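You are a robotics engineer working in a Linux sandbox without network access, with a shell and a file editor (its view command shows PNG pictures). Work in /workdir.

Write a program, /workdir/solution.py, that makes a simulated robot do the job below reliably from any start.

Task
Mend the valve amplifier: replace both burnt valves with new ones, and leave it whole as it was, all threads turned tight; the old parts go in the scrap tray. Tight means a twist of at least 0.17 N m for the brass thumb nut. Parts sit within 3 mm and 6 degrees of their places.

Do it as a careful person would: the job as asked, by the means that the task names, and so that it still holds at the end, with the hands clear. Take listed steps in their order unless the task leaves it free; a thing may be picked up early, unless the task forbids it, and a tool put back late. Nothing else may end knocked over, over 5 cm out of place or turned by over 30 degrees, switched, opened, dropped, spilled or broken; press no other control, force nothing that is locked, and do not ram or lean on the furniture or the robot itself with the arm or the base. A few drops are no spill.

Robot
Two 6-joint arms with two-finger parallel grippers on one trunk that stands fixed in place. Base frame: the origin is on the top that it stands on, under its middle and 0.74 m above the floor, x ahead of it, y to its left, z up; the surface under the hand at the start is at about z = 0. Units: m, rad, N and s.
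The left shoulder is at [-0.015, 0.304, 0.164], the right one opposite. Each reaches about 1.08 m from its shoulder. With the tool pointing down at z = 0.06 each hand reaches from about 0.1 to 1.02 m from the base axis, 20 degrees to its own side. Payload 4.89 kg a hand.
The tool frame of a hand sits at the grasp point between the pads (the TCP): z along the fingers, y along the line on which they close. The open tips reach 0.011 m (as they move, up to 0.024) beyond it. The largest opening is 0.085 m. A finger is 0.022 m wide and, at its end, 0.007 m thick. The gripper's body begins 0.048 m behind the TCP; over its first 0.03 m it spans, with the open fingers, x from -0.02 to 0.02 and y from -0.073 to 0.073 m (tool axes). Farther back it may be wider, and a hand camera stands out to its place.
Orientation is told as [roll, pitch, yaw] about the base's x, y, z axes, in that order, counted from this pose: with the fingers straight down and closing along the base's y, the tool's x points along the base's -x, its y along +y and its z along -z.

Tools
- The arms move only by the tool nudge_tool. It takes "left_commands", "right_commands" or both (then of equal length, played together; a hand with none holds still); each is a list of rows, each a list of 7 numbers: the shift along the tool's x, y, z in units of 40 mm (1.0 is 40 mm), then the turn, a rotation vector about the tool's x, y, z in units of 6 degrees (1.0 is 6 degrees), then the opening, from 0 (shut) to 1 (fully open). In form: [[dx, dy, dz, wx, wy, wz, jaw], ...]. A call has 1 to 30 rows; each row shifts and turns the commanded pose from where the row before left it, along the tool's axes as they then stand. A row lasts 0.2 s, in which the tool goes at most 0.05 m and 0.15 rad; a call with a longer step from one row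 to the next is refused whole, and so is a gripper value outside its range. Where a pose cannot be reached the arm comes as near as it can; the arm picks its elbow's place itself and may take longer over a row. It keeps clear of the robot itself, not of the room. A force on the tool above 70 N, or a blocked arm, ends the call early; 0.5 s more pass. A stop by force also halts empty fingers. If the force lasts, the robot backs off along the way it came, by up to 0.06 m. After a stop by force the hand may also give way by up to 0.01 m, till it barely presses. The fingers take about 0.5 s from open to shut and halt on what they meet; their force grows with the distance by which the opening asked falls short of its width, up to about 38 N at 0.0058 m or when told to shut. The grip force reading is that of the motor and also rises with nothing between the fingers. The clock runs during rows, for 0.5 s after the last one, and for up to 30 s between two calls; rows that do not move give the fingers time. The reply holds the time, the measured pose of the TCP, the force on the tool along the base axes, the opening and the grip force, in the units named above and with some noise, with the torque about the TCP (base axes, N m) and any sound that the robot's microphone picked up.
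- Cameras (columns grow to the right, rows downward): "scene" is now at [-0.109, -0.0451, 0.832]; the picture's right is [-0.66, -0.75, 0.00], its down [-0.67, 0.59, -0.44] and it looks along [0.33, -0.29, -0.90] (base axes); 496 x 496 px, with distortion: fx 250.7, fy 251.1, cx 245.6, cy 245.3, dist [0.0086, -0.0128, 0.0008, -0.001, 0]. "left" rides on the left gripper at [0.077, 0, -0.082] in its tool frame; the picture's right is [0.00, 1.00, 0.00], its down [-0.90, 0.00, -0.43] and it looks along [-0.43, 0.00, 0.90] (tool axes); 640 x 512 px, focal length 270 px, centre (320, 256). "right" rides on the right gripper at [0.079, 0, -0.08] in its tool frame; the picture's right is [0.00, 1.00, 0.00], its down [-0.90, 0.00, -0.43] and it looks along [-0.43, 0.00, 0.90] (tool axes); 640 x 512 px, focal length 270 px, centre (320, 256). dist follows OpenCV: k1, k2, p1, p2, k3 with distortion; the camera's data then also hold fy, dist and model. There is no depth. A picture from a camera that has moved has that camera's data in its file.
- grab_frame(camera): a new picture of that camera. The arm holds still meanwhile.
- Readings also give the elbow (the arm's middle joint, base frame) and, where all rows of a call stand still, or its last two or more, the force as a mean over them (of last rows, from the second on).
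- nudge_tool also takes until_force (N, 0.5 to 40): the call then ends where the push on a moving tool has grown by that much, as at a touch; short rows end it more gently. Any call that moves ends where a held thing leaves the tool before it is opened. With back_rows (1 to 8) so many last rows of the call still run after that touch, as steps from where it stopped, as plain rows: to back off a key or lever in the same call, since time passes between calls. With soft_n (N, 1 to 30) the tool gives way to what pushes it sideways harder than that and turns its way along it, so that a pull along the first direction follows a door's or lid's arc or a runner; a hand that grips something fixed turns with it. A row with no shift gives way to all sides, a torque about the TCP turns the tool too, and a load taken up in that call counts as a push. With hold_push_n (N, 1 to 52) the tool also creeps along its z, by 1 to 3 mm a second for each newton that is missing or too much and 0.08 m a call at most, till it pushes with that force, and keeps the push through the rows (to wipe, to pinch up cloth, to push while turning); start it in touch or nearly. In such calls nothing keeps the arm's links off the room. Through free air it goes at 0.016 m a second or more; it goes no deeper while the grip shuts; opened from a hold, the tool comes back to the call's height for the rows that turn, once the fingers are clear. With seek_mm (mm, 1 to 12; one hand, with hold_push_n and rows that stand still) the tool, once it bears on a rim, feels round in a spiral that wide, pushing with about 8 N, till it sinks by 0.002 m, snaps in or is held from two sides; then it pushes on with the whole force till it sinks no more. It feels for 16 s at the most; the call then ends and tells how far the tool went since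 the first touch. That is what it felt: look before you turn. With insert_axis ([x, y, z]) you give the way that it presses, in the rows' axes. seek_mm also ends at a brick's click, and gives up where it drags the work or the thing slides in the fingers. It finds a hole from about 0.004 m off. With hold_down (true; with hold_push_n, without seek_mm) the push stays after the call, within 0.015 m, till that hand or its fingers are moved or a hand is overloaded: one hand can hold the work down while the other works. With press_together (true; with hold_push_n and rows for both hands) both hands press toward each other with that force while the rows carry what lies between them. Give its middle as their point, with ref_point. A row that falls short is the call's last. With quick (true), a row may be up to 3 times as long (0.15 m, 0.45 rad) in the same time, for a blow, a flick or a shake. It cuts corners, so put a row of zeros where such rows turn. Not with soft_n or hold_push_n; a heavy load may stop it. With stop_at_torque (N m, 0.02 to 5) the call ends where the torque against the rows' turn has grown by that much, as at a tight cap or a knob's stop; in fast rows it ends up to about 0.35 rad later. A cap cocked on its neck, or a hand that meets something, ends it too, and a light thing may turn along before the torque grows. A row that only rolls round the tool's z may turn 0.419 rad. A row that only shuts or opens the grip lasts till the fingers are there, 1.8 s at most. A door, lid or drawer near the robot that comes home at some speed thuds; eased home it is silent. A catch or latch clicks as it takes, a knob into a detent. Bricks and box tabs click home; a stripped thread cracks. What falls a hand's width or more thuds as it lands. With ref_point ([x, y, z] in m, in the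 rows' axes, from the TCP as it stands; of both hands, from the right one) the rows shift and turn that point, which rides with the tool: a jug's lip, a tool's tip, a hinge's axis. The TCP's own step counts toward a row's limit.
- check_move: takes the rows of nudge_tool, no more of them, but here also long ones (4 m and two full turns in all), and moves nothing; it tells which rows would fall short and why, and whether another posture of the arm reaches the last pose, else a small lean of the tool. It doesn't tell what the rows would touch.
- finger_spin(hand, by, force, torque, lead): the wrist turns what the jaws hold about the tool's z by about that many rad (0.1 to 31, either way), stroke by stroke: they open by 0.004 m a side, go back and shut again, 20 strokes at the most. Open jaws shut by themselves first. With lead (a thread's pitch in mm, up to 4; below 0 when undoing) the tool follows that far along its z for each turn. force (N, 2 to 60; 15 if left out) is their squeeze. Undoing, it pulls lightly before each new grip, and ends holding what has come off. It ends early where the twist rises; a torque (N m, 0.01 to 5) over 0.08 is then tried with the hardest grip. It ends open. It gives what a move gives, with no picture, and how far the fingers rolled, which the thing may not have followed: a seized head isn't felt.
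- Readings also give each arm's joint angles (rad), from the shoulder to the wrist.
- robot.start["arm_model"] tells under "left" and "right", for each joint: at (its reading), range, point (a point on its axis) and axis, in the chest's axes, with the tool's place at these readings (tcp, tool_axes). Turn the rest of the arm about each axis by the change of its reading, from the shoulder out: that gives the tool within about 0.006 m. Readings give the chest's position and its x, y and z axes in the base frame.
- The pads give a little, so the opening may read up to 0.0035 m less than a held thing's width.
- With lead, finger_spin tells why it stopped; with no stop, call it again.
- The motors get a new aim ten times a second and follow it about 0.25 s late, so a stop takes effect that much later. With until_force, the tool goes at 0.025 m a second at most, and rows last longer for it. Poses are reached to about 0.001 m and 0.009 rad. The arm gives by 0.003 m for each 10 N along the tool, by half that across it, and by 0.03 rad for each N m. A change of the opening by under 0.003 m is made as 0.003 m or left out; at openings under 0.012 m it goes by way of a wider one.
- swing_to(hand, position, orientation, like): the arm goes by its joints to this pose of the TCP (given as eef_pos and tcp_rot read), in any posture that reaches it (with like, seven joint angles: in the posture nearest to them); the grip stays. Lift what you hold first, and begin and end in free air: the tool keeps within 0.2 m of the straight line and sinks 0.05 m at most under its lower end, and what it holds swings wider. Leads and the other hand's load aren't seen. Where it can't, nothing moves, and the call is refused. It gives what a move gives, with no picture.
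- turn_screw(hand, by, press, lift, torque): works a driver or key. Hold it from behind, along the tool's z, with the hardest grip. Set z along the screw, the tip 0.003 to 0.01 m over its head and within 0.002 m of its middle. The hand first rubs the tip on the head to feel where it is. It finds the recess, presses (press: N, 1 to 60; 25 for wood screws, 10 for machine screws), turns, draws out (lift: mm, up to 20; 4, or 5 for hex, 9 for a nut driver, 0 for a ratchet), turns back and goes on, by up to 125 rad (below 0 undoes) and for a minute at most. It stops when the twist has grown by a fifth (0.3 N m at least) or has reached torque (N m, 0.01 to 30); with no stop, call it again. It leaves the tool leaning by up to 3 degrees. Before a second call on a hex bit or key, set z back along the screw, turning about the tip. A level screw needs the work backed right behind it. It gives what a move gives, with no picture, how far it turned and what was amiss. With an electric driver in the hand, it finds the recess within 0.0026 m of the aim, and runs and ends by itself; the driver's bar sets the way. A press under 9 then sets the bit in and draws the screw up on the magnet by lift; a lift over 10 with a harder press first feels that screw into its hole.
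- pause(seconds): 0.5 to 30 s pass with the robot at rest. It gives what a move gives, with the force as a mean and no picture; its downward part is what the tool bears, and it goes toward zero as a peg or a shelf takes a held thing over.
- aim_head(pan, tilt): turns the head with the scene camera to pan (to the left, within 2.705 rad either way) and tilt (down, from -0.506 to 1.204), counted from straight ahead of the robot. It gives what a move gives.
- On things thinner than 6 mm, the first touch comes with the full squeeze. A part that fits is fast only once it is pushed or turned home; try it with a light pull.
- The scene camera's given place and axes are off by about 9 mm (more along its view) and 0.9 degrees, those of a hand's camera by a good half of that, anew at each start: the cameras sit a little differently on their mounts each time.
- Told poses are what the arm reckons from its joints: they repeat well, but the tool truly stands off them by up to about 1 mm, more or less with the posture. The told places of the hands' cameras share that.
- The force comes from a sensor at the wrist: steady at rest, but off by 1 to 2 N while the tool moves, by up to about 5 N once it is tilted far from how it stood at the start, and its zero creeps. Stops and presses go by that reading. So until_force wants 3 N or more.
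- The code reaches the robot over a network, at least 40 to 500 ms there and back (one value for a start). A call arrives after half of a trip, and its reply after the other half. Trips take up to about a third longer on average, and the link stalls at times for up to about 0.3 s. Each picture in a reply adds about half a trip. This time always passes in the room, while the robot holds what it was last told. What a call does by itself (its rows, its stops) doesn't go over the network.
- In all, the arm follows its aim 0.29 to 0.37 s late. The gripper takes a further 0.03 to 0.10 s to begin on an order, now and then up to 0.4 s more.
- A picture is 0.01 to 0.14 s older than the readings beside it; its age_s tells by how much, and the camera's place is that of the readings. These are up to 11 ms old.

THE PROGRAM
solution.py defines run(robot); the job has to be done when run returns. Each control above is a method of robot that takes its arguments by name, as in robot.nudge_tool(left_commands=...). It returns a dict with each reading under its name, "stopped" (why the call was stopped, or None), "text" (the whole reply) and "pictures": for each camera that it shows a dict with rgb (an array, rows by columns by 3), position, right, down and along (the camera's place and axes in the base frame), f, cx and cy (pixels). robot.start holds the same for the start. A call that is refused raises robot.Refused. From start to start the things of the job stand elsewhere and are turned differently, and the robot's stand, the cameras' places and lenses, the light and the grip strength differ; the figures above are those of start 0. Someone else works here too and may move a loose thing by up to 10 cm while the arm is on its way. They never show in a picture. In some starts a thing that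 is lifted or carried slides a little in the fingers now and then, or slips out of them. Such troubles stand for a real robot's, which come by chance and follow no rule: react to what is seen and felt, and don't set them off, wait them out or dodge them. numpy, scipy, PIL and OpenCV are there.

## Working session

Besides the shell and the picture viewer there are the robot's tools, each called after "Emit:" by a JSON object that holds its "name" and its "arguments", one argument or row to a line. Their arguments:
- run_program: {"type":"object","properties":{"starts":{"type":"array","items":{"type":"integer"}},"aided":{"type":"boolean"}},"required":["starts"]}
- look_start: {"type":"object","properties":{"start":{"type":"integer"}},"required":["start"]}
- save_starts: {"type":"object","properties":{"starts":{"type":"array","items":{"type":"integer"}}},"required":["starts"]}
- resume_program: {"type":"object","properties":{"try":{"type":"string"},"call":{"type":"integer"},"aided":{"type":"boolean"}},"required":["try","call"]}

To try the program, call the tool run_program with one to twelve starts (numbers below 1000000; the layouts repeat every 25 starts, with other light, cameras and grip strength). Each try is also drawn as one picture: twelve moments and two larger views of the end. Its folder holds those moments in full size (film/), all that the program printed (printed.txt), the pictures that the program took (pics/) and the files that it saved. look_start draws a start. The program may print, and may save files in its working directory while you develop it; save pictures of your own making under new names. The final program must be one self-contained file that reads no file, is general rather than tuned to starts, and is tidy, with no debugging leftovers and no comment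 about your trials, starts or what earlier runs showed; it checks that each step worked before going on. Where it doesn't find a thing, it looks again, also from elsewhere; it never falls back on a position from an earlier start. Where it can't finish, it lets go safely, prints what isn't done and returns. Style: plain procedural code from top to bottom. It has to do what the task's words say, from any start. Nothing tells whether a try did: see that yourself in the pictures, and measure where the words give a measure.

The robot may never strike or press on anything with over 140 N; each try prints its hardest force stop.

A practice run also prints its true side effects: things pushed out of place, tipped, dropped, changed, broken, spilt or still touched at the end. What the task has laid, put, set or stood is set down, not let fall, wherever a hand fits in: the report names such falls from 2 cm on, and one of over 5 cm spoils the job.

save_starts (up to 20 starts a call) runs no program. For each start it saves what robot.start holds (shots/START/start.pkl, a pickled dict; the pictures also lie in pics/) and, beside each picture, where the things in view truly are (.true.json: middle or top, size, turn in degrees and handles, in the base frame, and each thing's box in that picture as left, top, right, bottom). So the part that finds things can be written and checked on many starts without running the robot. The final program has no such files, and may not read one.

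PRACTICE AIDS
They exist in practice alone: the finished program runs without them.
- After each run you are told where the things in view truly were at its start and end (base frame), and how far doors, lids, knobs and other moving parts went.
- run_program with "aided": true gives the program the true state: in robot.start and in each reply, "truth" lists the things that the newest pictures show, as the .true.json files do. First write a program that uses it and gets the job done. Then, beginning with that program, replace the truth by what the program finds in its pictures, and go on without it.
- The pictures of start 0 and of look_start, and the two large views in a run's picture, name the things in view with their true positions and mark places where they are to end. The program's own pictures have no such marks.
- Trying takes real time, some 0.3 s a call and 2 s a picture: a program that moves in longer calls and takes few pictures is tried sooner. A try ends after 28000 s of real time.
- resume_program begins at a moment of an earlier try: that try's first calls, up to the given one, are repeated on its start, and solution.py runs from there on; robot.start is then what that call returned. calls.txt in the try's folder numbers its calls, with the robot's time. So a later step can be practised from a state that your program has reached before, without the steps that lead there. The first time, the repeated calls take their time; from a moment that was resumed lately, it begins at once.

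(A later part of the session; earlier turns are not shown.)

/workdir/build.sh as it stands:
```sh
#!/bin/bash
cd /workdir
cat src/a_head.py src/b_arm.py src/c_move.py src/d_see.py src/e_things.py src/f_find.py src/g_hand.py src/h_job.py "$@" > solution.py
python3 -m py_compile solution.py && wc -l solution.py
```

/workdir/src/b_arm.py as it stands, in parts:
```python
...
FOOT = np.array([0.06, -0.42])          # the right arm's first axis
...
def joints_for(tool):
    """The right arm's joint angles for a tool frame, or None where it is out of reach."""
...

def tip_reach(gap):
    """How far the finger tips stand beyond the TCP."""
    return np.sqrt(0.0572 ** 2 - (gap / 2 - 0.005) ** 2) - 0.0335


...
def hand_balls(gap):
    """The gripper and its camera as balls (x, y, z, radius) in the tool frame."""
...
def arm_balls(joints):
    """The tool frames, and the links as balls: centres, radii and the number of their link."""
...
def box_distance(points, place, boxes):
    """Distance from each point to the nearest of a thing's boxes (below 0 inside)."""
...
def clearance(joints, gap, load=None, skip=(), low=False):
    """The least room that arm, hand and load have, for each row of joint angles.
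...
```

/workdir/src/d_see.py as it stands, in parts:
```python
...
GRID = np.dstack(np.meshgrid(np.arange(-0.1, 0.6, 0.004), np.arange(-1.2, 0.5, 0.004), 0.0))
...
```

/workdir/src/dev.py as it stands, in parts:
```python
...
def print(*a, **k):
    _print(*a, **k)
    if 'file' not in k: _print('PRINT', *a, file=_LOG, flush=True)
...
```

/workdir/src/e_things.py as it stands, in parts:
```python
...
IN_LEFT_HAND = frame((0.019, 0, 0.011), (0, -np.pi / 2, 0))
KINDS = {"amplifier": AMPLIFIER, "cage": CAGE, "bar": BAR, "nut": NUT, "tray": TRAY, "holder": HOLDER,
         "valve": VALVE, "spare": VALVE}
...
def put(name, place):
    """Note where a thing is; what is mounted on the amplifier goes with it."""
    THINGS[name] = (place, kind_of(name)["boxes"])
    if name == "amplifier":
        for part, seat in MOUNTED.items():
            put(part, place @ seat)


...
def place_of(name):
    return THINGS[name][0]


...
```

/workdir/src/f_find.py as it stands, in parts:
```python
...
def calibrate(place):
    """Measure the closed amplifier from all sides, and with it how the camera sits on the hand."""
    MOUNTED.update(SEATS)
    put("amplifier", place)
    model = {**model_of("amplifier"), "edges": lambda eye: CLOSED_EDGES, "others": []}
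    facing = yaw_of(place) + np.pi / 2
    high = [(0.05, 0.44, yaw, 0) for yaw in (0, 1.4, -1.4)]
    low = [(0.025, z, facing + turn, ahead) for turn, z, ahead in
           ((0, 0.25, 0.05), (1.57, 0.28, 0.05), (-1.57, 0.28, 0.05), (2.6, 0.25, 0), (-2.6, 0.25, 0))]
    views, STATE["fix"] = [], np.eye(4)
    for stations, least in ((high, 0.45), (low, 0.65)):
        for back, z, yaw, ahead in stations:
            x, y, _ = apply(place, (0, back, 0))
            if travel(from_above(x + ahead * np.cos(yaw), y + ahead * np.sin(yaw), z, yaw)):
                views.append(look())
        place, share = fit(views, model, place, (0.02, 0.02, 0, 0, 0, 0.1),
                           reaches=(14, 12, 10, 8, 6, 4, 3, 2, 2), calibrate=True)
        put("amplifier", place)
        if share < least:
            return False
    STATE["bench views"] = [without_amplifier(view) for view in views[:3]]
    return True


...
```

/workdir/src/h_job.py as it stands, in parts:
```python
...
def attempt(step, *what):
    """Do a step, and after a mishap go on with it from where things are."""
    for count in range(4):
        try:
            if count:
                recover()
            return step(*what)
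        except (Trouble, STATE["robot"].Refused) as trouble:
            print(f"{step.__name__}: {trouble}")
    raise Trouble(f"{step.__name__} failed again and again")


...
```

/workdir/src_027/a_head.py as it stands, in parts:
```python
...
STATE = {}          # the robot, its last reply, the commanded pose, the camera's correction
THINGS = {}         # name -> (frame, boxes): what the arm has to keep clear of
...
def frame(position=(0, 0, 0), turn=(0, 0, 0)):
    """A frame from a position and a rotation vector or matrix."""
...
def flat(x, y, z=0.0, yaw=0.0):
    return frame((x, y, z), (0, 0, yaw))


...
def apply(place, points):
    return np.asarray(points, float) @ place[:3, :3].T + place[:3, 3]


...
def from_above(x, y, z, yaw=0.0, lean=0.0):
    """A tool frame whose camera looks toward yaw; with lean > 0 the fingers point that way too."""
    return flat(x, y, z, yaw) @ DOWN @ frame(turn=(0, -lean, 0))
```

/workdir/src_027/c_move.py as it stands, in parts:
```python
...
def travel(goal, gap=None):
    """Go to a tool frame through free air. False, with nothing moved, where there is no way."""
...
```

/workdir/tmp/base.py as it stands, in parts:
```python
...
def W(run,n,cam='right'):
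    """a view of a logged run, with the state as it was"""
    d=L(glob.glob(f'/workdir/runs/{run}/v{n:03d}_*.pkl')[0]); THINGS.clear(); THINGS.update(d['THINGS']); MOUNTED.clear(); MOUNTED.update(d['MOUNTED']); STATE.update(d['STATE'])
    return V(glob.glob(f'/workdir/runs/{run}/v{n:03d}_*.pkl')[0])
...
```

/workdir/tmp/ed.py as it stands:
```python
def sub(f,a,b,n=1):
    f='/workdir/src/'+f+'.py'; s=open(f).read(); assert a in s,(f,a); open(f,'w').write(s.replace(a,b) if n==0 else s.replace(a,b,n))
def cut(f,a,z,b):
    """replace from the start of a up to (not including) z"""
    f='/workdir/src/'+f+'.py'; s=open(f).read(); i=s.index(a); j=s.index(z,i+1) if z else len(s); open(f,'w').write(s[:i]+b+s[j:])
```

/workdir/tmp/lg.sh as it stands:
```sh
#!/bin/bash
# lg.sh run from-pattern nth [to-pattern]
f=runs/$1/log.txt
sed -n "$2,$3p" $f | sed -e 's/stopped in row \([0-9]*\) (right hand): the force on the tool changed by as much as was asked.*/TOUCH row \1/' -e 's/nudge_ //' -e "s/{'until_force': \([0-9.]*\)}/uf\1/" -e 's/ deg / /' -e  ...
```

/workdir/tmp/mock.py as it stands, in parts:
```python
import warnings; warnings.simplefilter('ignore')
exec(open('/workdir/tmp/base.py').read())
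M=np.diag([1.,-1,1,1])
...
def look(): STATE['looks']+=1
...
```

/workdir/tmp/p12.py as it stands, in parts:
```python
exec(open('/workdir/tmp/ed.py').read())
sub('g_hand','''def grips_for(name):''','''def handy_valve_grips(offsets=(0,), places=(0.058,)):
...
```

View /workdir/runs/028_start38/film.png

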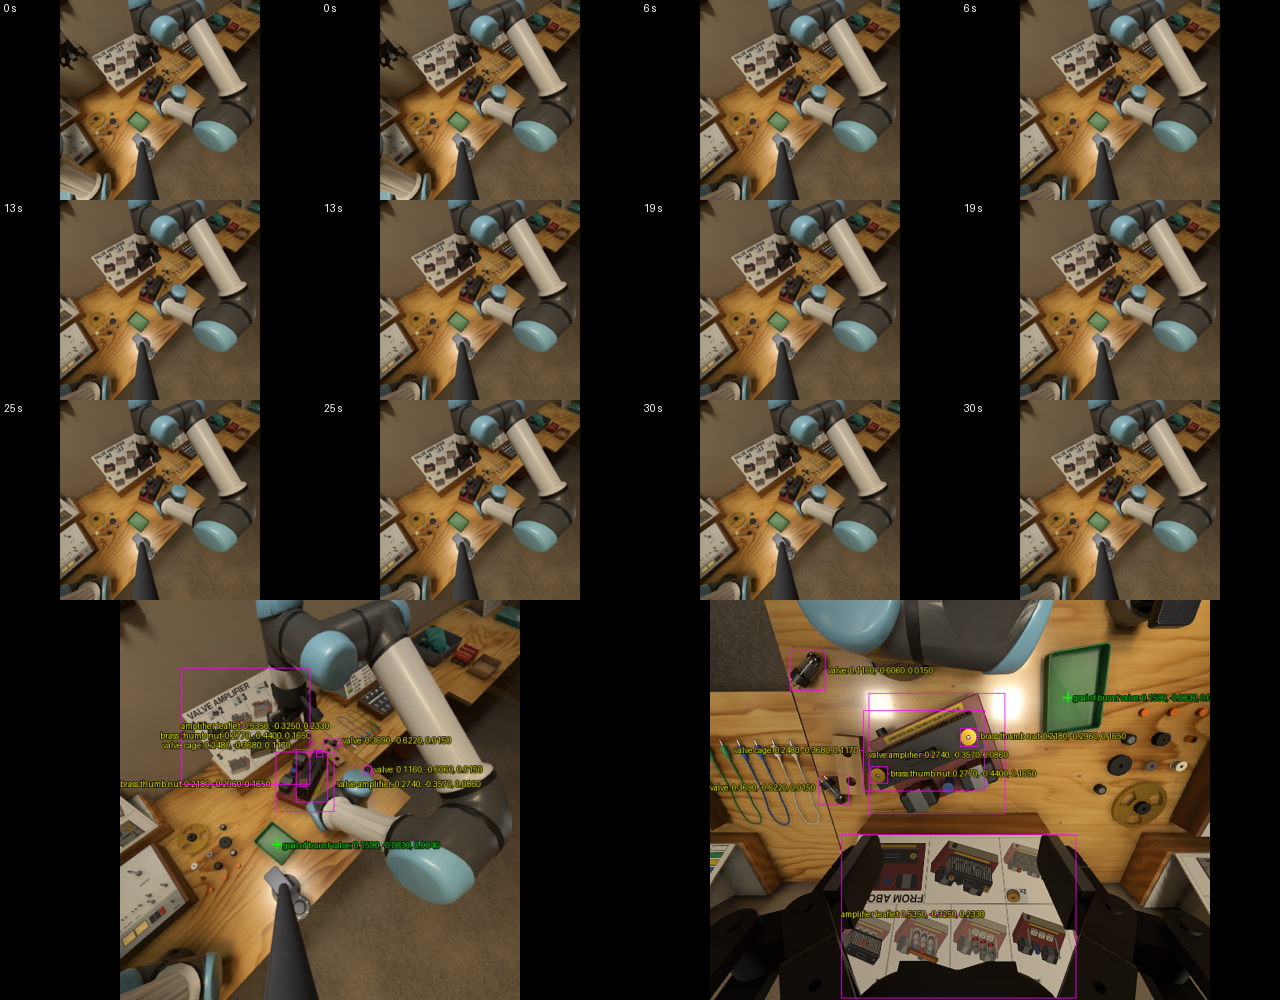

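```bash
cd /workdir && cat > tmp/t50.py <<'E'
exec(open('/workdir/tmp/base.py').read())
v=W('028_start38',1); STATE['clutter']=np.ones(GRID.shape[:2],np.float32)
def why(joints,gap,load=None,skip=()):
    tools, arm, radii, link = arm_balls(joints); hand=hand_balls(gap) if load is None else np.vstack([hand_balls(gap),load])
    held=apply(tools[0],hand[:,:3]); out=[]
    for n,(p,b) in THINGS.items():
        d=box_distance(arm[0,link>0],p,b)-radii[link>0]; out.append((round(float(d.min()),4),n,'link%d'%link[link>0][d.argmin()]))
        if n not in skip: d=box_distance(held,p,b)-hand[:,3]; out.append((round(float(d.min()),4),n,'hand%d'%d.argmin()))
    return round(float(clearance(joints,gap,load,skip)[0]),4),sorted(out)[:3]
q=joints_for(STATE['tool']); print(q,why(q,.085))
for place in (place_of('amplifier'),flat(.2481,-.3676,0,np.radians(-67.7))):
    put('amplifier',place)
    for back,z,yaw in [(0.05, 0.44, yaw) for yaw in (0, 1.4, -1.4)]:
        x,y,_=apply(place,(0,back,0)); g=joints_for(from_above(x,y,z,yaw)); print(g,why(g,.085))
    print([(round(h,2),)+why(np.r_[h,q[1:]],.085)[1][0] for h in np.arange(-.4,.6,.05)])
E
python3 tmp/t50.py
```

```text
[-0.1147 -0.7381  1.8447  1.1089  1.5726 -0.1147] (0.0448, [(0.0208, 'cage', 'link1'), (0.0364, 'nut 0', 'link1'), (0.0394, 'bar', 'link1')])
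[-0.2898 -0.633   1.7401  1.1071  1.5708 -0.2898] (-0.0091, [(-0.003, 'cage', 'link1'), (0.0126, 'nut 0', 'link1'), (0.0157, 'bar', 'link1')])
[-0.2898 -0.633   1.7401  1.1071  1.5708 -1.6898] (-0.0091, [(-0.003, 'cage', 'link1'), (0.0126, 'nut 0', 'link1'), (0.0157, 'bar', 'link1')])
[-0.2898 -0.633   1.7401  1.1071  1.5708  1.1102] (-0.0091, [(-0.003, 'cage', 'link1'), (0.0126, 'nut 0', 'link1'), (0.0157, 'bar', 'link1')])
[(np.float64(-0.4), -0.0172, 'cage', 'link1'), (np.float64(-0.35), -0.0109, 'cage', 'link1'), (np.float64(-0.3), -0.0044, 'cage', 'link1'), (np.float64(-0.25), 0.0023, 'cage', 'link1'), (np.float64(-0.2), 0.0091, 'cage', 'link1'), (np.float64(-0.15), 0.0159, 'cage', 'link1'), (np.float64(-0.1), 0.0228, 'cage', 'link1'), (np.float64(-0.05), 0.0297, 'cage', 'link1'), (np.float64(-0.0), 0.0366, 'cage', 'link1'), (np.float64(0.05), 0.0434, 'cage', 'link1'), (np.float64(0.1), 0.0503, 'cage', 'link1'), (np.float64(0.15), 0.0571, 'cage', 'link1'), (np.float64(0.2), 0.0638, 'cage', 'link1'), (np.float64(0.25), 0.0705, 'cage', 'link1'), (np.float64(0.3), 0.0771, 'cage', 'link1'), (np.float64(0.35), 0.0837, 'cage', 'link1'), (np.float64(0.4), 0.0882, 'cage', 'link1'), (np.float64(0.45), 0.0907, 'cage', 'link1'), (np.float64(0.5), 0.0932, 'cage', 'link1'), (np.float64(0.55), 0.0957, 'cage', 'link1')]
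[-0.2831 -0.6204  1.7364  1.116   1.5708 -0.2831] (0.0081, [(0.0027, 'cage', 'link1'), (0.0183, 'nut 0', 'link1'), (0.0214, 'bar', 'link1')])
[-0.2831 -0.6204  1.7364  1.116   1.5708 -1.6831] (0.0081, [(0.0027, 'cage', 'link1'), (0.0183, 'nut 0', 'link1'), (0.0214, 'bar', 'link1')])
[-0.2831 -0.6204  1.7364  1.116   1.5708  1.1169] (0.0081, [(0.0027, 'cage', 'link1'), (0.0183, 'nut 0', 'link1'), (0.0214, 'bar', 'link1')])
[(np.float64(-0.4), -0.0124, 'cage', 'link1'), (np.float64(-0.35), -0.0061, 'cage', 'link1'), (np.float64(-0.3), 0.0005, 'cage', 'link1'), (np.float64(-0.25), 0.0071, 'cage', 'link1'), (np.float64(-0.2), 0.0139, 'cage', 'link1'), (np.float64(-0.15), 0.0208, 'cage', 'link1'), (np.float64(-0.1), 0.0276, 'cage', 'link1'), (np.float64(-0.05), 0.0345, 'cage', 'link1'), (np.float64(-0.0), 0.0414, 'cage', 'link1'), (np.float64(0.05), 0.0483, 'cage', 'link1'), (np.float64(0.1), 0.0551, 'cage', 'link1'), (np.float64(0.15), 0.0619, 'cage', 'link1'), (np.float64(0.2), 0.0687, 'cage', 'link1'), (np.float64(0.25), 0.0753, 'cage', 'link1'), (np.float64(0.3), 0.0819, 'cage', 'link1'), (np.float64(0.35), 0.0885, 'cage', 'link1'), (np.float64(0.4), 0.0925, 'cage', 'link1'), (np.float64(0.45), 0.095, 'cage', 'link1'), (np.float64(0.5), 0.0975, 'cage', 'link1'), (np.float64(0.55), 0.1, 'cage', 'link1')]
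```

```bash
cd /workdir && grep -n "==\|PRINT\|ODD" runs/028_start36/log.txt | cut -c1-200
```

```text
1:== fold_left_arm () cpu 0
3:== find_amplifier () cpu 0
30:== find_tray () cpu 2
53:== clear_way_to_spares () cpu 6
195:== undo_nut ('nut 0',) cpu 161
218:== undo_nut ('nut 1',) cpu 163
239:== set_aside ('cage', 0.13) cpu 165
261:== set_aside ('bar', 0.05) cpu 167
282:== find_missing_spares () cpu 169
283:== burnt_valves () cpu 169
290:== scrap ('valve 0',) cpu 169
318:== scrap ('valve 2',) cpu 171
346:== plug_in ('spare 0', 'valve 0') cpu 173
407:== plug_in ('spare 1', 'valve 2') cpu 176
469:== fold_left_arm () cpu 179
472:== refit ('bar', 0.06, 0.029) cpu 179
508:== refit ('cage', 0.13, 0.0165) cpu 181
543:== tighten_nut ('nut 0',) cpu 183
589:== tighten_nut ('nut 1',) cpu 185
601:PRINT tighten_nut: the jaws did not close on the nut 1
602:== RECOVER
616:PRINT tighten_nut: the hand cannot get at the nut 1
617:== RECOVER
674:PRINT tighten_nut: the hand cannot get at the nut 1
675:== RECOVER
796:== drag_amplifier (array([[[ 0.7455,  0.6665,  0.    ,  0. cpu 204
818:PRINT The amplifier is mended.
```

```bash
cd /workdir && tmp/lg.sh 028_start36 195 240 200 | grep -n "undo\|set_aside" | grep "release\|lower\|fit" | head -20; tmp/lg.sh 028_start36 589 740 230
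```

```text
5: fit undo_nut/unscrew/close_in/approach/locate/measure share 1.00 n 127 [-0.4 -0.8 0. ] [ 0. 0. -0.] at [ 0.3191 -0.3547 0. ] -68.9
6: fit undo_nut/unscrew/close_in/approach/locate/measure share 1.00 n 127 [-2.3 3.3 0. ] [0. 0. 0.9] at [ 0.3191 -0.3547 0. ] -68.9
7: fit undo_nut/unscrew/close_in/approach/locate/measure share 0.17 n 129 [2.2 4.6 0. ] [ 0. 0. -0.1] at [ 0.3291 -0.3311 0. ] -122.1
17: fit undo_nut/set_aside/measure_held share 0.97 n 36 [0.3 0.2 1.6] [0. 0. 0.] at [ 0.2201 -0.2151 0.0411] -30.2
18:147 undo_nut/set_aside/lower/rise/slide 8 uf6 t=575.6 r p=[0.2203, -0.2151, 0.0317] rpy=[0.0, 0.002, -0.527] F=[-0.3, -0.5, 0.1] gap=0.0248 
19:148 undo_nut/set_aside/lower/rise/slide 19 uf4 t=578.3 r p=[0.22, -0.2151, 0.0254] rpy=[0.0, 0.002, -0.527] F=[-0.6, -0.5, 1.4] gap=0.0248 TOUCH row 8
20:149 undo_nut/set_aside/release/set_jaws 1 t=579.8 r p=[0.2199, -0.2151, 0.0253] rpy=[0.0, 0.002, -0.527] F=[-0.4, -0.5, 0.9] gap=0.0408 
21:150 undo_nut/set_aside/release/slide 6 t=582.1 r p=[0.2195, -0.2151, 0.0902] rpy=[0.002, 0.002, -0.527] F=[-0.1, -0.2, 0.2] gap=0.0408 
26: fit undo_nut/unscrew/close_in/approach/locate/measure share 0.96 n 161 [ 0.6 -0.4 0. ] [0. 0. 0.2] at [ 0.3189 -0.3554 0. ] -68.7
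27: fit undo_nut/unscrew/close_in/approach/locate/measure share 0.96 n 161 [ 9.6 -1.1 0. ] [0. 0. 3.9] at [ 0.3189 -0.3554 0. ] -68.7
36: fit undo_nut/set_aside/measure_held share 0.94 n 36 [-0.3 0.4 -0.3] [0. 0. 0.] at [ 0.4182 -0.1457 0.0394] 30.3
37:165 undo_nut/set_aside/lower/rise/slide 7 uf6 t=790.8 r p=[0.4187, -0.1457, 0.0334] rpy=[-0.002, 0.0, 0.529] F=[-0.9, -0.6, 0.0] gap=0.0248 
38:166 undo_nut/set_aside/lower/rise/slide 19 uf4 t=793.5 r p=[0.4188, -0.1457, 0.0267] rpy=[-0.002, 0.0, 0.529] F=[-0.8, -0.2, 0.5] gap=0.0248 TOUCH row 8
39:167 undo_nut/set_aside/release/set_jaws 1 t=795.0 r p=[0.4188, -0.1457, 0.0266] rpy=[-0.002, 0.002, 0.529] F=[-0.8, -0.5, 0.4] gap=0.0408 
40:168 undo_nut/set_aside/release/slide 6 t=797.2 r p=[0.4186, -0.1459, 0.0914] rpy=[-0.002, 0.0, 0.529] F=[-1.0, -0.5, 0.1] gap=0.0408 
== tighten_nut ('nut 1',) cpu 185
446 tighten_nut/fetch/take/close_in/approach/hover_at/travel 9 t=1554.1 r p=[0.4206, -0.1451, 0.0919] rpy=[-0.003, 0.005, 0.522] F=[-0.5, -0.9, 0.5] gap=0.0412 
448 tighten_nut/fetch/take/close_in/approach/look PICTURE v063
 matches nut 1 [(0.93, [0.419, -0.144])]
 fit tighten_nut/fetch/take/close_in/approach/locate/measure share 0.98 n 44 [-2. 0.9 0. ] [0. 0. 0.] at [ 0.4178 -0.1457 0. ] 30.0
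 fit tighten_nut/fetch/take/close_in/approach/locate/measure share 0.98 n 44 [-1.7 -0.8 0. ] [0. 0. 0.] at [ 0.4178 -0.1457 0. ] 30.0
449 tighten_nut/fetch/take/close_in/reach_in/slide 1 t=1557.8 r p=[0.4181, -0.1462, 0.087] rpy=[-0.002, -0.005, 0.522] F=[0.5, -0.6, 0.3] gap=0.0412 
450 tighten_nut/fetch/take/close_in/reach_in/slide 12 uf6 t=1561.3 r p=[0.4183, -0.1458, 0.027] rpy=[-0.002, -0.003, 0.522] F=[0.0, -0.6, -0.5] gap=0.0412 
451 tighten_nut/fetch/take/set_jaws 1 t=1562.8 r p=[0.4183, -0.1458, 0.0271] rpy=[-0.002, -0.005, 0.522] F=[-0.2, -0.7, -0.2] gap=0.0 
452 tighten_nut/fetch/take/set_jaws 1 t=1564.2 r p=[0.4182, -0.1458, 0.027] rpy=[-0.002, -0.005, 0.522] F=[-0.2, -1.0, -0.4] gap=0.0412 
453 tighten_nut/fetch/take/slide 3 t=1565.9 r p=[0.4178, -0.1462, 0.092] rpy=[-0.002, -0.005, 0.522] F=[0.1, -1.1, -0.2] gap=0.0412 
PRINT tighten_nut: the jaws did not close on the nut 1
== RECOVER
454 recover/recover/rise/slide 5 t=1567.9 r p=[0.4176, -0.1462, 0.1424] rpy=[-0.002, -0.005, 0.522] F=[0.4, -0.8, 0.0] gap=0.0412 
456 tighten_nut/fetch/take/close_in/approach/hover_at/travel 2 t=1570.0 r p=[0.4177, -0.1451, 0.0915] rpy=[0.007, 0.005, 0.522] F=[-0.1, -0.8, 0.1] gap=0.0412 
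458 tighten_nut/fetch/take/close_in/approach/look PICTURE v064
 matches nut 1 []
 fit tighten_nut/fetch/take/close_in/approach/locate/measure share 0.27 n 44 [3.7 5.2 0. ] [0. 0. 0.] at [ 0.4184 -0.1393 0. ] 30.0
460 tighten_nut/fetch/take/close_in/approach/find/views_around_thing/views_of/travel 4 t=1574.8 r p=[0.4334, -0.1337, 0.2105] rpy=[-0.002, -0.002, 0.658] F=[0.0, -1.1, 0.0] gap=0.0412 
462 tighten_nut/fetch/take/close_in/approach/find/views_around_thing/views_of/look PICTURE v065
 matches nut 1 [(0.84, [0.419, -0.023]), (0.73, [0.477, -0.115]), (0.64, [0.406, -0.231]), (0.6, [0.477, -0.115]), (0.46, [0.431, -0.014])]
 fit tighten_nut/fetch/take/close_in/approach/find/locate/measure share 0.98 n 41 [-0.1 -0.3 0. ] [0. 0. 0.] at [ 0.4771 -0.1155 0. ] 30.0
 fit tighten_nut/fetch/take/close_in/approach/find/locate/measure share 0.98 n 41 [-0.3 -0.6 0. ] [0. 0. 0.] at [ 0.4771 -0.1155 0. ] 30.0
 fit tighten_nut/fetch/take/close_in/approach/find/locate/measure share 0.64 n 44 [-7.4 5.2 0. ] [0. 0. 0.] at [ 0.4216 -0.013 0. ] 30.0
PRINT tighten_nut: the hand cannot get at the nut 1
== RECOVER
463 recover/recover/rise/slide 5 t=1579.9 r p=[0.4334, -0.1335, 0.2602] rpy=[-0.003, 0.002, 0.662] F=[0.2, -1.1, -0.2] gap=0.0412 
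465 tighten_nut/fetch/make_room/drag_amplifier/pull_amplifier/approach/hover_at_transformer/travel 28 t=1590.3 r p=[0.4239, -0.3824, 0.1623] rpy=[-0.009, 0.004, -2.779] F=[0.7, -0.7, 0.2] gap=0.08 
467 tighten_nut/fetch/make_room/drag_amplifier/pull_amplifier/approach/look PICTURE v066
 matches amplifier [(0.64, [0.316, -0.362])]
 fit tighten_nut/fetch/make_room/drag_amplifier/pull_amplifier/approach/locate/measure share 0.92 n 121 [-4.5 5.8 0. ] [ 0. 0. -2.9] at [ 0.3192 -0.355 0. ] -68.8
 fit tighten_nut/fetch/make_room/drag_amplifier/pull_amplifier/approach/locate/measure share 0.92 n 121 [0.4 0.2 0. ] [0. 0. 0.] at [ 0.3192 -0.355 0. ] -68.8
468 tighten_nut/fetch/make_room/drag_amplifier/pull_amplifier/reach_in/slide 1 t=1594.2 r p=[0.4257, -0.3831, 0.1579] rpy=[0.004, -0.004, -2.777] F=[0.5, -0.3, 0.0] gap=0.08 
469 tighten_nut/fetch/make_room/drag_amplifier/pull_amplifier/reach_in/slide 12 uf6 t=1597.9 r p=[0.4266, -0.3837, 0.0979] rpy=[0.0, -0.001, -2.77] F=[0.9, -2.3, 2.4] gap=0.08 
470 tighten_nut/fetch/make_room/drag_amplifier/pull_amplifier/set_jaws 1 t=1599.9 r p=[0.4264, -0.3838, 0.0974] rpy=[0.002, -0.001, -2.77] F=[-0.1, 1.5, 0.6] gap=0.074 
471 tighten_nut/fetch/make_room/drag_amplifier/pull_amplifier/slide 23 t=1605.6 r p=[0.4083, -0.4647, 0.0961] rpy=[-0.009, 0.0, -2.824] F=[5.4, 20.9, 0.1] gap=0.0768 
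472 tighten_nut/fetch/make_room/drag_amplifier/pull_amplifier/set_jaws 1 t=1606.9 r p=[0.4081, -0.4689, 0.0969] rpy=[-0.005, 0.005, -2.779] F=[3.0, 9.1, -0.3] gap=0.0856 
473 tighten_nut/fetch/make_room/drag_amplifier/pull_amplifier/slide 6 t=1609.2 r p=[0.4077, -0.4718, 0.1622] rpy=[0.0, 0.003, -2.768] F=[0.4, -1.3, 0.3] gap=0.0852 
475 tighten_nut/fetch/make_room/drag_amplifier/pull_amplifier/look PICTURE v067
 matches amplifier [(0.66, [0.304, -0.424]), (0.35, [0.307, -0.467])]
 fit tighten_nut/fetch/make_room/drag_amplifier/pull_amplifier/locate/measure share 0.93 n 121 [-2.7 6.2 0. ] [0. 0. 0.1] at [ 0.3091 -0.4196 0. ] -78.3
 fit tighten_nut/fetch/make_room/drag_amplifier/pull_amplifier/locate/measure share 0.93 n 121 [-7.9 8.9 0. ] [ 0. 0. -6.5] at [ 0.3091 -0.4197 0. ] -78.3
 fit tighten_nut/fetch/make_room/drag_amplifier/pull_amplifier/locate/measure share 0.16 n 89 [7. 1.7 0. ] [ 0. 0. -0.] at [ 0.3097 -0.46 0. ] 55.1
477 tighten_nut/fetch/make_room/drag_amplifier/pull_amplifier/approach/hover_at_transformer/travel 5 t=1614.5 r p=[0.3836, -0.3377, 0.1631] rpy=[0.005, 0.002, -2.941] F=[0.2, -1.1, 0.3] gap=0.0804 
479 tighten_nut/fetch/make_room/drag_amplifier/pull_amplifier/approach/look PICTURE v068
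 matches amplifier [(0.63, [0.312, -0.426]), (0.43, [0.332, -0.405]), (0.36, [0.286, -0.411])]
 fit tighten_nut/fetch/make_room/drag_amplifier/pull_amplifier/approach/locate/measure share 0.93 n 121 [ 0. -0.1 0. ] [0. 0. 0.] at [ 0.309 -0.4197 0. ] -78.3
 fit tighten_nut/fetch/make_room/drag_amplifier/pull_amplifier/approach/locate/measure share 0.93 n 121 [-7.3 -0.7 0. ] [ 0. 0. -6.] at [ 0.309 -0.4197 0. ] -78.2
 fit tighten_nut/fetch/make_room/drag_amplifier/pull_amplifier/approach/locate/measure share 0.24 n 96 [-4.5 -9.6 0. ] [0. 0. 3.2] at [ 0.2802 -0.4017 0. ] -121.6
480 tighten_nut/fetch/make_room/drag_amplifier/pull_amplifier/reach_in/slide 1 t=1618.6 r p=[0.3829, -0.3384, 0.1578] rpy=[0.002, 0.0, -2.941] F=[0.5, -1.3, 0.2] gap=0.0804 
481 tighten_nut/fetch/make_room/drag_amplifier/pull_amplifier/reach_in/slide 12 uf6 t=1622.1 r p=[0.383, -0.3378, 0.0973] rpy=[0.002, -0.002, -2.932] F=[0.5, -1.7, -0.1] gap=0.0804 
482 tighten_nut/fetch/make_room/drag_amplifier/pull_amplifier/set_jaws 1 t=1624.1 r p=[0.383, -0.3381, 0.0974] rpy=[0.002, 0.0, -2.934] F=[0.3, -3.7, 0.3] gap=0.074 
483 tighten_nut/fetch/make_room/drag_amplifier/pull_amplifier/slide 8 t=1626.8 r p=[0.3553, -0.3411, 0.0969] rpy=[-0.005, 0.009, -2.737] F=[1.4, 15.5, -2.2] gap=0.0748 
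484 tighten_nut/fetch/make_room/drag_amplifier/pull_amplifier/set_jaws 1 t=1629.5 r p=[0.3544, -0.3407, 0.0973] rpy=[-0.006, 0.007, -2.749] F=[-1.1, 0.3, 0.0] gap=0.0852 
485 tighten_nut/fetch/make_room/drag_amplifier/pull_amplifier/slide 6 t=1631.8 r p=[0.3547, -0.3445, 0.1638] rpy=[-0.004, -0.002, -2.71] F=[0.5, -1.3, -0.7] gap=0.0852 
487 tighten_nut/fetch/make_room/drag_amplifier/pull_amplifier/look PICTURE v069
 matches amplifier [(0.61, [0.299, -0.438]), (0.47, [0.326, -0.46])]
 fit tighten_nut/fetch/make_room/drag_amplifier/pull_amplifier/locate/measure share 0.95 n 121 [-3.7 -1.8 0. ] [ 0. 0. -2.3] at [ 0.2966 -0.4324 0. ] -69.1
 fit tighten_nut/fetch/make_room/drag_amplifier/pull_amplifier/locate/measure share 0.95 n 121 [-6.3 0.5 0. ] [ 0. 0. -5.2] at [ 0.2966 -0.4324 0. ] -69.1
 fit tighten_nut/fetch/make_room/drag_amplifier/pull_amplifier/locate/measure share 0.18 n 116 [-6.7 6.7 0. ] [ 0. 0. -4.3] at [ 0.3267 -0.4504 0. ] -50.7
489 tighten_nut/fetch/make_room/drag_amplifier/pull_amplifier/approach/hover_at_transformer/travel 5 t=1637.3 r p=[0.4041, -0.4612, 0.1629] rpy=[-0.002, 0.004, -2.766] F=[0.2, -0.9, 0.3] gap=0.08 
491 tighten_nut/fetch/make_room/drag_amplifier/pull_amplifier/approach/look PICTURE v070
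 matches amplifier [(0.57, [0.297, -0.438])]
 fit tighten_nut/fetch/make_room/drag_amplifier/pull_amplifier/approach/locate/measure share 0.92 n 121 [-5.2 2.2 0. ] [ 0. 0. -4.] at [ 0.2967 -0.4324 0. ] -69.0
 fit tighten_nut/fetch/make_room/drag_amplifier/pull_amplifier/approach/locate/measure share 0.92 n 121 [0.1 0.2 0. ] [0. 0. 0.1] at [ 0.2967 -0.4324 0. ] -69.0
492 tighten_nut/fetch/make_room/drag_amplifier/pull_amplifier/reach_in/slide 1 t=1641.1 r p=[0.4036, -0.4607, 0.1583] rpy=[0.004, -0.005, -2.776] F=[0.1, -1.0, 0.5] gap=0.08 
493 tighten_nut/fetch/make_room/drag_amplifier/pull_amplifier/reach_in/slide 13 uf6 t=1644.8 r p=[0.4037, -0.4611, 0.099] rpy=[-0.003, 0.002, -2.775] F=[0.8, -2.9, 2.0] gap=0.08 
494 tighten_nut/fetch/make_room/drag_amplifier/pull_amplifier/set_jaws 1 t=1646.8 r p=[0.4037, -0.4615, 0.099] rpy=[0.003, 0.003, -2.775] F=[2.0, -2.0, 1.1] gap=0.074 
495 tighten_nut/fetch/make_room/drag_amplifier/pull_amplifier/slide 4 t=1648.7 r p=[0.4097, -0.4612, 0.0966] rpy=[-0.009, -0.019, -2.77] F=[-26.4, 11.4, 5.4] gap=0.074 
496 tighten_nut/fetch/make_room/drag_amplifier/pull_amplifier/set_jaws 1 t=1651.0 r p=[0.41, -0.4614, 0.0964] rpy=[-0.005, -0.019, -2.772] F=[1.1, -2.8, 0.1] gap=0.0852 
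497 tighten_nut/fetch/make_room/drag_amplifier/pull_amplifier/slide 6 t=1653.3 r p=[0.4178, -0.4648, 0.1624] rpy=[-0.003, 0.0, -2.772] F=[0.1, -1.0, -0.1] gap=0.0852 
499 tighten_nut/fetch/make_room/drag_amplifier/pull_amplifier/look PICTURE v071
 matches amplifier [(0.56, [0.296, -0.434]), (0.38, [0.276, -0.456])]
 fit tighten_nut/fetch/make_room/drag_amplifier/pull_amplifier/locate/measure share 0.91 n 121 [ 0. -2.1 0. ] [ 0. 0. -0.1] at [ 0.2992 -0.4336 0. ] -68.8
 fit tighten_nut/fetch/make_room/drag_amplifier/pull_amplifier/locate/measure share 0.91 n 121 [1.2 3.4 0. ] [0. 0. 1.5] at [ 0.2992 -0.4336 0. ] -68.8
 fit tighten_nut/fetch/make_room/drag_amplifier/pull_amplifier/locate/measure share 0.22 n 111 [-7. -0.3 0. ] [ 0. 0. -1.6] at [ 0.2773 -0.4494 0. ] -102.3
PRINT tighten_nut: the hand cannot get at the nut 1
== RECOVER
500 recover/recover/rise/slide 5 t=1658.7 r p=[0.4177, -0.4651, 0.2122] rpy=[-0.003, -0.002, -2.772] F=[0.1, -1.9, -0.1] gap=0.0852 
502 tighten_nut/fetch/make_room/drag_amplifier/pull_amplifier/approach/hover_at_transformer/travel 2 t=1663.7 r p=[0.4056, -0.4623, 0.1636] rpy=[0.002, 0.0, -2.772] F=[0.2, -1.0, 0.0] gap=0.0804 
504 tighten_nut/fetch/make_room/drag_amplifier/pull_amplifier/approach/look PICTURE v072
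 matches amplifier [(0.58, [0.294, -0.437]), (0.36, [0.267, -0.45])]
 fit tighten_nut/fetch/make_room/drag_amplifier/pull_amplifier/approach/locate/measure share 0.93 n 121 [-1.1 6.5 0. ] [ 0. 0. -0.4] at [ 0.2993 -0.4334 0. ] -68.9
 fit tighten_nut/fetch/make_room/drag_amplifier/pull_amplifier/approach/locate/measure share 0.93 n 121 [-0.1 0.1 0. ] [ 0. 0. -0.1] at [ 0.2993 -0.4334 0. ] -68.9
 fit tighten_nut/fetch/make_room/drag_amplifier/pull_amplifier/approach/locate/measure share 0.19 n 88 [-0.1 2.7 0. ] [ 0. 0. -1.8] at [ 0.2646 -0.4491 0. ] 67.0
505 tighten_nut/fetch/make_room/drag_amplifier/pull_amplifier/reach_in/slide 1 t=1667.8 r p=[0.4062, -0.4615, 0.1582] rpy=[0.002, -0.002, -2.772] F=[0.2, -1.2, 0.3] gap=0.0804 
506 tighten_nut/fetch/make_room/drag_amplifier/pull_amplifier/reach_in/slide 13 uf6 t=1671.5 r p=[0.406, -0.4624, 0.0985] rpy=[0.0, 0.0, -2.772] F=[0.4, -1.7, 0.3] gap=0.0804 
507 tighten_nut/fetch/make_room/drag_amplifier/pull_amplifier/set_jaws 1 t=1673.5 r p=[0.4061, -0.4624, 0.0984] rpy=[0.002, 0.0, -2.772] F=[0.8, 0.4, 0.1] gap=0.074 
508 tighten_nut/fetch/make_room/drag_amplifier/pull_amplifier/slide 9 t=1676.4 r p=[0.4151, -0.4861, 0.0966] rpy=[-0.012, -0.006, -2.801] F=[-8.7, 23.0, 1.3] gap=0.0744 
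509 tighten_nut/fetch/make_room/drag_amplifier/pull_amplifier/set_jaws 1 t=1678.3 r p=[0.4154, -0.4862, 0.0968] rpy=[-0.011, -0.003, -2.805] F=[2.0, -2.7, 0.6] gap=0.0852 
510 tighten_nut/fetch/make_room/drag_amplifier/pull_amplifier/slide 6 t=1680.6 r p=[0.4181, -0.4942, 0.1629] rpy=[-0.004, 0.0, -2.768] F=[0.5, -1.3, -0.2] gap=0.0852 
512 tighten_nut/fetch/make_room/drag_amplifier/pull_amplifier/look PICTURE v073
 matches amplifier [(0.61, [0.308, -0.46]), (0.37, [0.285, -0.472])]
 fit tighten_nut/fetch/make_room/drag_amplifier/pull_amplifier/locate/measure share 0.93 n 120 [-7.6 4.3 0. ] [ 0. 0. -2.9] at [ 0.3092 -0.4518 0. ] -72.4
 fit tighten_nut/fetch/make_room/drag_amplifier/pull_amplifier/locate/measure share 0.93 n 120 [-1.6 1.2 0. ] [ 0. 0. -1.9] at [ 0.3092 -0.4518 0. ] -72.4
 fit tighten_nut/fetch/make_room/drag_amplifier/pull_amplifier/locate/measure share 0.21 n 115 [-8.5 -4.1 0. ] [ 0. 0. -3.6] at [ 0.2831 -0.4632 0. ] -108.0
514 tighten_nut/fetch/make_room/drag_amplifier/pull_amplifier/approach/hover_at_transformer/travel 1 t=1685.7 r p=[0.4141, -0.487, 0.1638] rpy=[0.005, 0.002, -2.829] F=[0.3, -1.5, -0.3] gap=0.0804 
516 tighten_nut/fetch/make_room/drag_amplifier/pull_amplifier/approach/look PICTURE v074
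 matches amplifier [(0.62, [0.308, -0.459]), (0.31, [0.283, -0.473])]
 fit tighten_nut/fetch/make_room/drag_amplifier/pull_amplifier/approach/locate/measure share 0.93 n 121 [-6.3 3.1 0. ] [ 0. 0. -3.2] at [ 0.309 -0.4516 0. ] -72.4
 fit tighten_nut/fetch/make_room/drag_amplifier/pull_amplifier/approach/locate/measure share 0.93 n 121 [-0.2 -0.1 0. ] [ 0. 0. -0.] at [ 0.309 -0.4516 0. ] -72.5
 fit tighten_nut/fetch/make_room/drag_amplifier/pull_amplifier/approach/locate/measure share 0.16 n 89 [-4.5 6.5 0. ] [ 0. 0. -1.3] at [ 0.2753 -0.4736 0. ] 57.9
517 tighten_nut/fetch/make_room/drag_amplifier/pull_amplifier/reach_in/slide 1 t=1689.6 r p=[0.4135, -0.4877, 0.1584] rpy=[-0.003, 0.0, -2.838] F=[-0.1, -1.4, -0.1] gap=0.0804 
518 tighten_nut/fetch/make_room/drag_amplifier/pull_amplifier/reach_in/slide 13 uf6 t=1693.3 r p=[0.4129, -0.4874, 0.098] rpy=[-0.003, 0.0, -2.838] F=[0.4, -2.1, 1.0] gap=0.0804 
519 tighten_nut/fetch/make_room/drag_amplifier/pull_amplifier/set_jaws 1 t=1695.4 r p=[0.413, -0.4873, 0.0978] rpy=[0.001, 0.002, -2.833] F=[0.4, 1.7, 0.0] gap=0.074 
520 tighten_nut/fetch/make_room/drag_amplifier/pull_amplifier/slide 2 t=1696.8 r p=[0.4154, -0.4866, 0.0967] rpy=[-0.005, -0.006, -2.766] F=[-4.6, 1.7, 0.4] gap=0.0756 
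521 tighten_nut/fetch/make_room/drag_amplifier/pull_amplifier/set_jaws 1 t=1698.3 r p=[0.4181, -0.4873, 0.098] rpy=[0.005, -0.002, -2.709] F=[1.9, -2.5, 1.0] gap=0.0852 
522 tighten_nut/fetch/make_room/drag_amplifier/pull_amplifier/slide 6 t=1700.6 r p=[0.4176, -0.487, 0.1622] rpy=[0.007, -0.002, -2.707] F=[0.4, -1.4, -0.5] gap=0.0852 
524 tighten_nut/fetch/make_room/drag_amplifier/pull_amplifier/look PICTURE v075
 matches amplifier [(0.59, [0.307, -0.459]), (0.44, [0.282, -0.463])]
 fit tighten_nut/fetch/make_room/drag_amplifier/pull_amplifier/locate/measure share 0.89 n 120 [-5.8 3.6 0. ] [ 0. 0. -3.6] at [ 0.3092 -0.4518 0. ] -72.1
 fit tighten_nut/fetch/make_room/drag_amplifier/pull_amplifier/locate/measure share 0.89 n 120 [-6.4 4.4 0. ] [ 0. 0. -1.8] at [ 0.3092 -0.4518 0. ] -72.1
 fit tighten_nut/fetch/make_room/drag_amplifier/pull_amplifier/locate/measure share 0.18 n 119 [-3.5 -0.6 0. ] [ 0. 0. -1.8] at [ 0.2825 -0.4594 0. ] -109.2
526 tighten_nut/fetch/make_room/drag_amplifier/pull_amplifier/approach/hover_at_transformer/travel 1 t=1705.1 r p=[0.4146, -0.4869, 0.1632] rpy=[-0.007, 0.003, -2.822] F=[0.3, -1.2, -0.4] gap=0.0804 
528 tighten_nut/fetch/make_room/drag_amplifier/pull_amplifier/approach/look PICTURE v076
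 matches amplifier [(0.57, [0.307, -0.46])]
 fit tighten_nut/fetch/make_room/drag_amplifier/pull_amplifier/approach/locate/measure share 0.88 n 121 [-6.9 4.8 0. ] [ 0. 0. -2.3] at [ 0.3094 -0.4517 0. ] -72.2
 fit tighten_nut/fetch/make_room/drag_amplifier/pull_amplifier/approach/locate/measure share 0.88 n 121 [-0.1 0.2 0. ] [ 0. 0. -0.1] at [ 0.3094 -0.4517 0. ] -72.2
529 tighten_nut/fetch/make_room/drag_amplifier/pull_amplifier/reach_in/slide 1 t=1708.9 r p=[0.4138, -0.4858, 0.1581] rpy=[0.003, -0.003, -2.831] F=[0.0, -1.2, -0.2] gap=0.0804 
530 tighten_nut/fetch/make_room/drag_amplifier/pull_amplifier/reach_in/slide 13 uf6 t=1712.5 r p=[0.4141, -0.4866, 0.0986] rpy=[-0.002, 0.005, -2.831] F=[1.2, -2.4, 1.7] gap=0.0804 
531 tighten_nut/fetch/make_room/drag_amplifier/pull_amplifier/set_jaws 1 t=1714.6 r p=[0.4141, -0.4868, 0.0983] rpy=[0.003, 0.005, -2.829] F=[2.9, -3.2, 0.2] gap=0.074 
532 tighten_nut/fetch/make_room/drag_amplifier/pull_amplifier/slide 1 t=1715.9 r p=[0.4153, -0.4862, 0.0978] rpy=[0.004, -0.009, -2.779] F=[-4.6, 2.3, 0.5] gap=0.0748 
533 tighten_nut/fetch/make_room/drag_amplifier/pull_amplifier/set_jaws 1 t=1717.3 r p=[0.4178, -0.4872, 0.0979] rpy=[-0.004, 0.0, -2.714] F=[1.9, -2.8, 0.7] gap=0.0852 
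534 tighten_nut/fetch/make_room/drag_amplifier/pull_amplifier/slide 6 t=1719.6 r p=[0.4167, -0.4867, 0.1625] rpy=[-0.002, 0.0, -2.712] F=[0.3, -1.4, -0.3] gap=0.0852 
536 tighten_nut/fetch/make_room/drag_amplifier/pull_amplifier/look PICTURE v077
 matches amplifier [(0.58, [0.306, -0.458])]
 fit tighten_nut/fetch/make_room/drag_amplifier/pull_amplifier/locate/measure share 0.92 n 120 [-5.2 5. 0. ] [ 0. 0. -2.] at [ 0.3093 -0.4518 0. ] -71.9
 fit tighten_nut/fetch/make_room/drag_amplifier/pull_amplifier/locate/measure share 0.92 n 120 [-5.1 2.9 0. ] [ 0. 0. -2.6] at [ 0.3093 -0.4518 0. ] -71.9
538 tighten_nut/fetch/take/close_in/approach/hover_at/travel 30 t=1730.3 r p=[0.4788, -0.2792, 0.1852] rpy=[-0.444, -0.124, 0.878] F=[0.8, -3.7, -0.2] gap=0.0408 
539 tighten_nut/fetch/take/close_in/approach/hover_at/travel 24 t=1736.1 r p=[0.4159, -0.1158, 0.0754] rpy=[-0.007, 0.749, 3.14] F=[1.0, -4.0, -0.2] gap=0.0408 
541 tighten_nut/fetch/take/close_in/approach/look PICTURE v078
 matches nut 1 [(0.79, [0.477, -0.116])]
 fit tighten_nut/fetch/take/close_in/approach/locate/measure share 1.00 n 41 [-0.1 -0. 0. ] [0. 0. 0.] at [ 0.4771 -0.1156 0. ] 30.0
 fit tighten_nut/fetch/take/close_in/approach/locate/measure share 1.00 n 41 [0.5 0.6 0. ] [0. 0. 0.] at [ 0.4771 -0.1156 0. ] 30.0
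542 tighten_nut/fetch/take/close_in/reach_in/slide 1 t=1739.8 r p=[0.4195, -0.1155, 0.0722] rpy=[0.004, 0.754, -3.136] F=[0.5, -4.3, 0.0] gap=0.0408 
543 tighten_nut/fetch/take/close_in/reach_in/slide 13 uf6 t=1743.5 r p=[0.4609, -0.116, 0.027] rpy=[0.004, 0.754, -3.136] F=[1.1, -4.5, -0.3] gap=0.0408 
```

```bash
cd /workdir && cat > tmp/p13.py <<'E'
exec(open('/workdir/tmp/ed.py').read())
sub('f_find','''            if travel(from_above(x + ahead * np.cos(yaw), y + ahead * np.sin(yaw), z, yaw)):
                views.append(look())''','''            tool = from_above(x + ahead * np.cos(yaw), y + ahead * np.sin(yaw), z, yaw)
            if any(travel(swung(tool, by)) for by in (0, 0.15, 0.3)):
                views.append(look())''')
sub('b_arm','''def tip_reach(gap):''','''def swung(tool, by):
    """Where a turn of the right arm's first joint takes a tool frame."""
    return flat(*FOOT, 0, by) @ flat(*-FOOT) @ tool


def tip_reach(gap):''')
sub('h_job','for count in range(4):','for count in range(6):')
E
python3 tmp/p13.py && ./build.sh src/dev.py && grep -n "==\|PRINT\|ODD" runs/028_start32/log.txt | cut -c1-160; cat tmp/mock.py | head -120
```

```text
2020 solution.py
1:== fold_left_arm () cpu 0
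3:== find_amplifier () cpu 0
32:== find_tray () cpu 3
55:== clear_way_to_spares () cpu 7
87:== undo_nut ('nut 0',) cpu 20
109:== undo_nut ('nut 1',) cpu 22
130:== set_aside ('cage', 0.13) cpu 23
152:== set_aside ('bar', 0.05) cpu 25
172:== find_missing_spares () cpu 26
173:== burnt_valves () cpu 26
180:== scrap ('valve 0',) cpu 27
208:== scrap ('valve 2',) cpu 29
235:== plug_in ('spare 0', 'valve 0') cpu 30
294:== plug_in ('spare 1', 'valve 2') cpu 34
317:PRINT plug_in: the spare 1 has slipped out of the fingers
318:== RECOVER
417:== fold_left_arm () cpu 46
420:== refit ('bar', 0.06, 0.029) cpu 46
451:== refit ('cage', 0.13, 0.0165) cpu 48
481:== tighten_nut ('nut 0',) cpu 49
522:== tighten_nut ('nut 1',) cpu 51
566:PRINT The amplifier is mended.
import warnings; warnings.simplefilter('ignore')
exec(open('/workdir/tmp/base.py').read())
M=np.diag([1.,-1,1,1])
class Bot:
    class Refused(Exception): pass
    def __init__(s,st):
        s.start=st; s.r=dict(st); STATE['reply']=st; s.T={h:measured(h) for h in('left','right')}; s.t=0; s.worst=(9,'')
    def nudge_tool(s,right_commands=None,left_commands=None,**o):
        h='right' if right_commands else 'left'; rows=right_commands or left_commands
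        for r in rows:
            assert np.linalg.norm(r[:3])*.04<.0501 and np.linalg.norm(r[3:6])*np.radians(6)<.1501,r
            s.T[h]=s.T[h]@frame(np.array(r[:3])*.04,np.array(r[3:6])*np.radians(6))
        T=s.T[h]; q=joints_for(T if h=='right' else M@T@M); s.t+=.2*len(rows)+.7
        s.r=dict(s.r); s.r[h+'_eef_pos']=T[:3,3].copy(); s.r[h+'_tcp_rot']=Rotation.from_matrix((T@inverse(DOWN))[:3,:3]).as_euler('xyz')
        if q is None: print('   unreachable',h,T[:3,3])
        else: s.r[h+'_joint angles']=np.insert(q,2,0)
        g=rows[-1][6]*.085
        if g==0:
            if h=='left': g=.031
            elif False: pass
            elif holding(): g=kind_of(holding())['width']
            else:
                n=min((n for n in THINGS if n.split()[0] in KINDS and 'width' in kind_of(n)),key=lambda n:box_distance(apply(T,(0,0,.018)),*THINGS[n]) if n!='amplifier' else box_distance(apply(T,(0,0,.012)),*THINGS[n])+.003); g=kind_of(n)['width']
        s.r[h+'_finger_gap']=g; s.r['stopped']=None; s.r['heard']='snap'; s.r['text']=''; return s.r
    def check_move(s,**o): return {'text':''}
    def finger_spin(s,by,**o):
        s.r=dict(s.r); s.r['stopped']='come off rose to the torque'; s.r['fingers rolled']=38; s.r['right_finger_gap']=.025 if by<0 else .04; return s.r
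def look(): STATE['looks']+=1
def lower(p,f=0):
    slide(tool_for(p)); return 0
def locate(*a): return True
def measure(*a,**k): return True
def measure_pins(p,v): return p
def measure_held(*a): pass
def find(n): pass
def burnt_valves(): return ['valve 0','valve 2']
def get_ready():
    fold_left_arm()
    s=STATE['s']; T=TR(s); amp,STATE['fix']=L(f'/workdir/tmp/cal_{s}.pkl'); MOUNTED.update(SEATS); put('amplifier',amp); STATE['home']=amp
    k=0
    for t in T:
        p=flat(*t['centre'][:2],0,np.radians(t.get('yaw',0)))
        if t['name']=='scrap tray': put('tray',p)
        if t['name']=='valve holder': put('holder',p)
        if t['name']=='amplifier leaflet': put_leaflet(0.4365 if t['centre'][0]<.56 else .4865)
        if t['name']=='valve' and t['centre'][2]<.03: put(SPARES[k],L('/workdir/tmp/lying.pkl')[s][k]@VALVE['rest']); k+=1
    r=STATE['reply']; vs=[V(f) for f in sorted(glob.glob(f'/workdir/sv/{s}/high*.pkl')+glob.glob(f'/workdir/sv/{s}/sur*.pkl'))]; STATE['reply']=r
    STATE['bench views']=vs=[without_amplifier(v) for v in vs]; map_bench(vs)
    travel(from_above(amp[0,3]+.05,amp[1,3],.44,0))
    ok=[can_take(n) for n in SPARES]; print('  can take',ok)
    for _ in range(2):
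      if nut_room(place_of('amplifier'))<-.002 or not all(map(can_take,SPARES)):
        make_room(SPARES); print('  dragged',place_of('amplifier')[:2,3]-amp[:2,3],round(np.degrees(wrapped(yaw_of(place_of('amplifier'))-yaw_of(amp)))),[can_take(n) for n in SPARES])
    for name in ("cage", "bar"):
        for spot in free_spots(name)[:1]:
            THINGS["room for the " + name] = (spot, [kind_of(name)["boxes"][0] * [1, 1, 0] + [[0, 0, 0], [0, 0, 0.012]]])
def let_go(): pass
ARM_GIVE=0
_mr=make_room
def make_room(n):
    a=place_of('amplifier'); r=_mr(n)
    if len(n)==1: print('  LATE drag',n,r,apart(a,place_of('amplifier')))
    return r
def attempt(step,*w):
    t=time.time(); r=step(*w)
    if time.time()-t>6: print('  slow',step.__name__,w,round(time.time()-t))
    if step is burnt_valves: STATE['shot']=plan()
    return r
_ci=close_in
def close_in(name,*a):
    g=_ci(name,*a)
    if name in SPARES and not g['handy'] or not g['handy'] and name not in MOUNTED: print('  grip',name,'handy' if g['handy'] else 'AWKWARD',round(g['gap'],3),'room',round(room_at(place_of(name)@g['tool'],g['gap'],(name,)),4))
    return g
def plan():
    im=np.dstack([np.uint8(np.where(STATE['clutter']<=0,90,np.where(STATE['unsure']<=0,190,255)))]*3)
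    for n,(p,b) in THINGS.items():
        d=np.minimum(box_distance(GRID+.01*UP,p,b),box_distance(GRID+.002*UP,p,b))<=0.001
        im[d]={'amplifier':(60,60,160),'tray':(0,180,0),'cage':(0,0,0),'bar':(0,120,255),'nut':(0,220,220),'spare':(255,0,0),'holder':(100,170,220)}.get(n.split()[0],(160,120,160))
    im[np.linalg.norm(GRID[...,:2]-FOOT,axis=2)<.07]=(200,160,90)
    y=int((STATE['home'][1,3]+1.2)/.004); im=im[max(y-110,0):y+110,20:160]
    im=cv2.resize(np.ascontiguousarray(im.transpose(1,0,2)[::-1,::-1]),None,fx=1.7,fy=1.7,interpolation=0); cv2.putText(im,str(STATE['s']),(5,20),0,.7,(0,0,255),2); return im
if __name__=='__main__':
  for s in map(int,sys.argv[1:]):
    STATE.clear(); THINGS.clear(); MOUNTED.clear(); STATE.update(s=s,looks=0); t=time.time()
    b=Bot(L(f'/workdir/shots/{s}/start.pkl')); print(s)
    try: run(b); print('  end home',np.round(apart(STATE['home'],place_of('amplifier')),3),round(b.t),'sim s',STATE['looks'],'looks',round(time.time()-t),'cpu')
    except Trouble as e: print('  FAIL',e)
    cv2.imwrite(f'/workdir/tmp/plan_{s}.png',STATE.get('shot',plan()))
```

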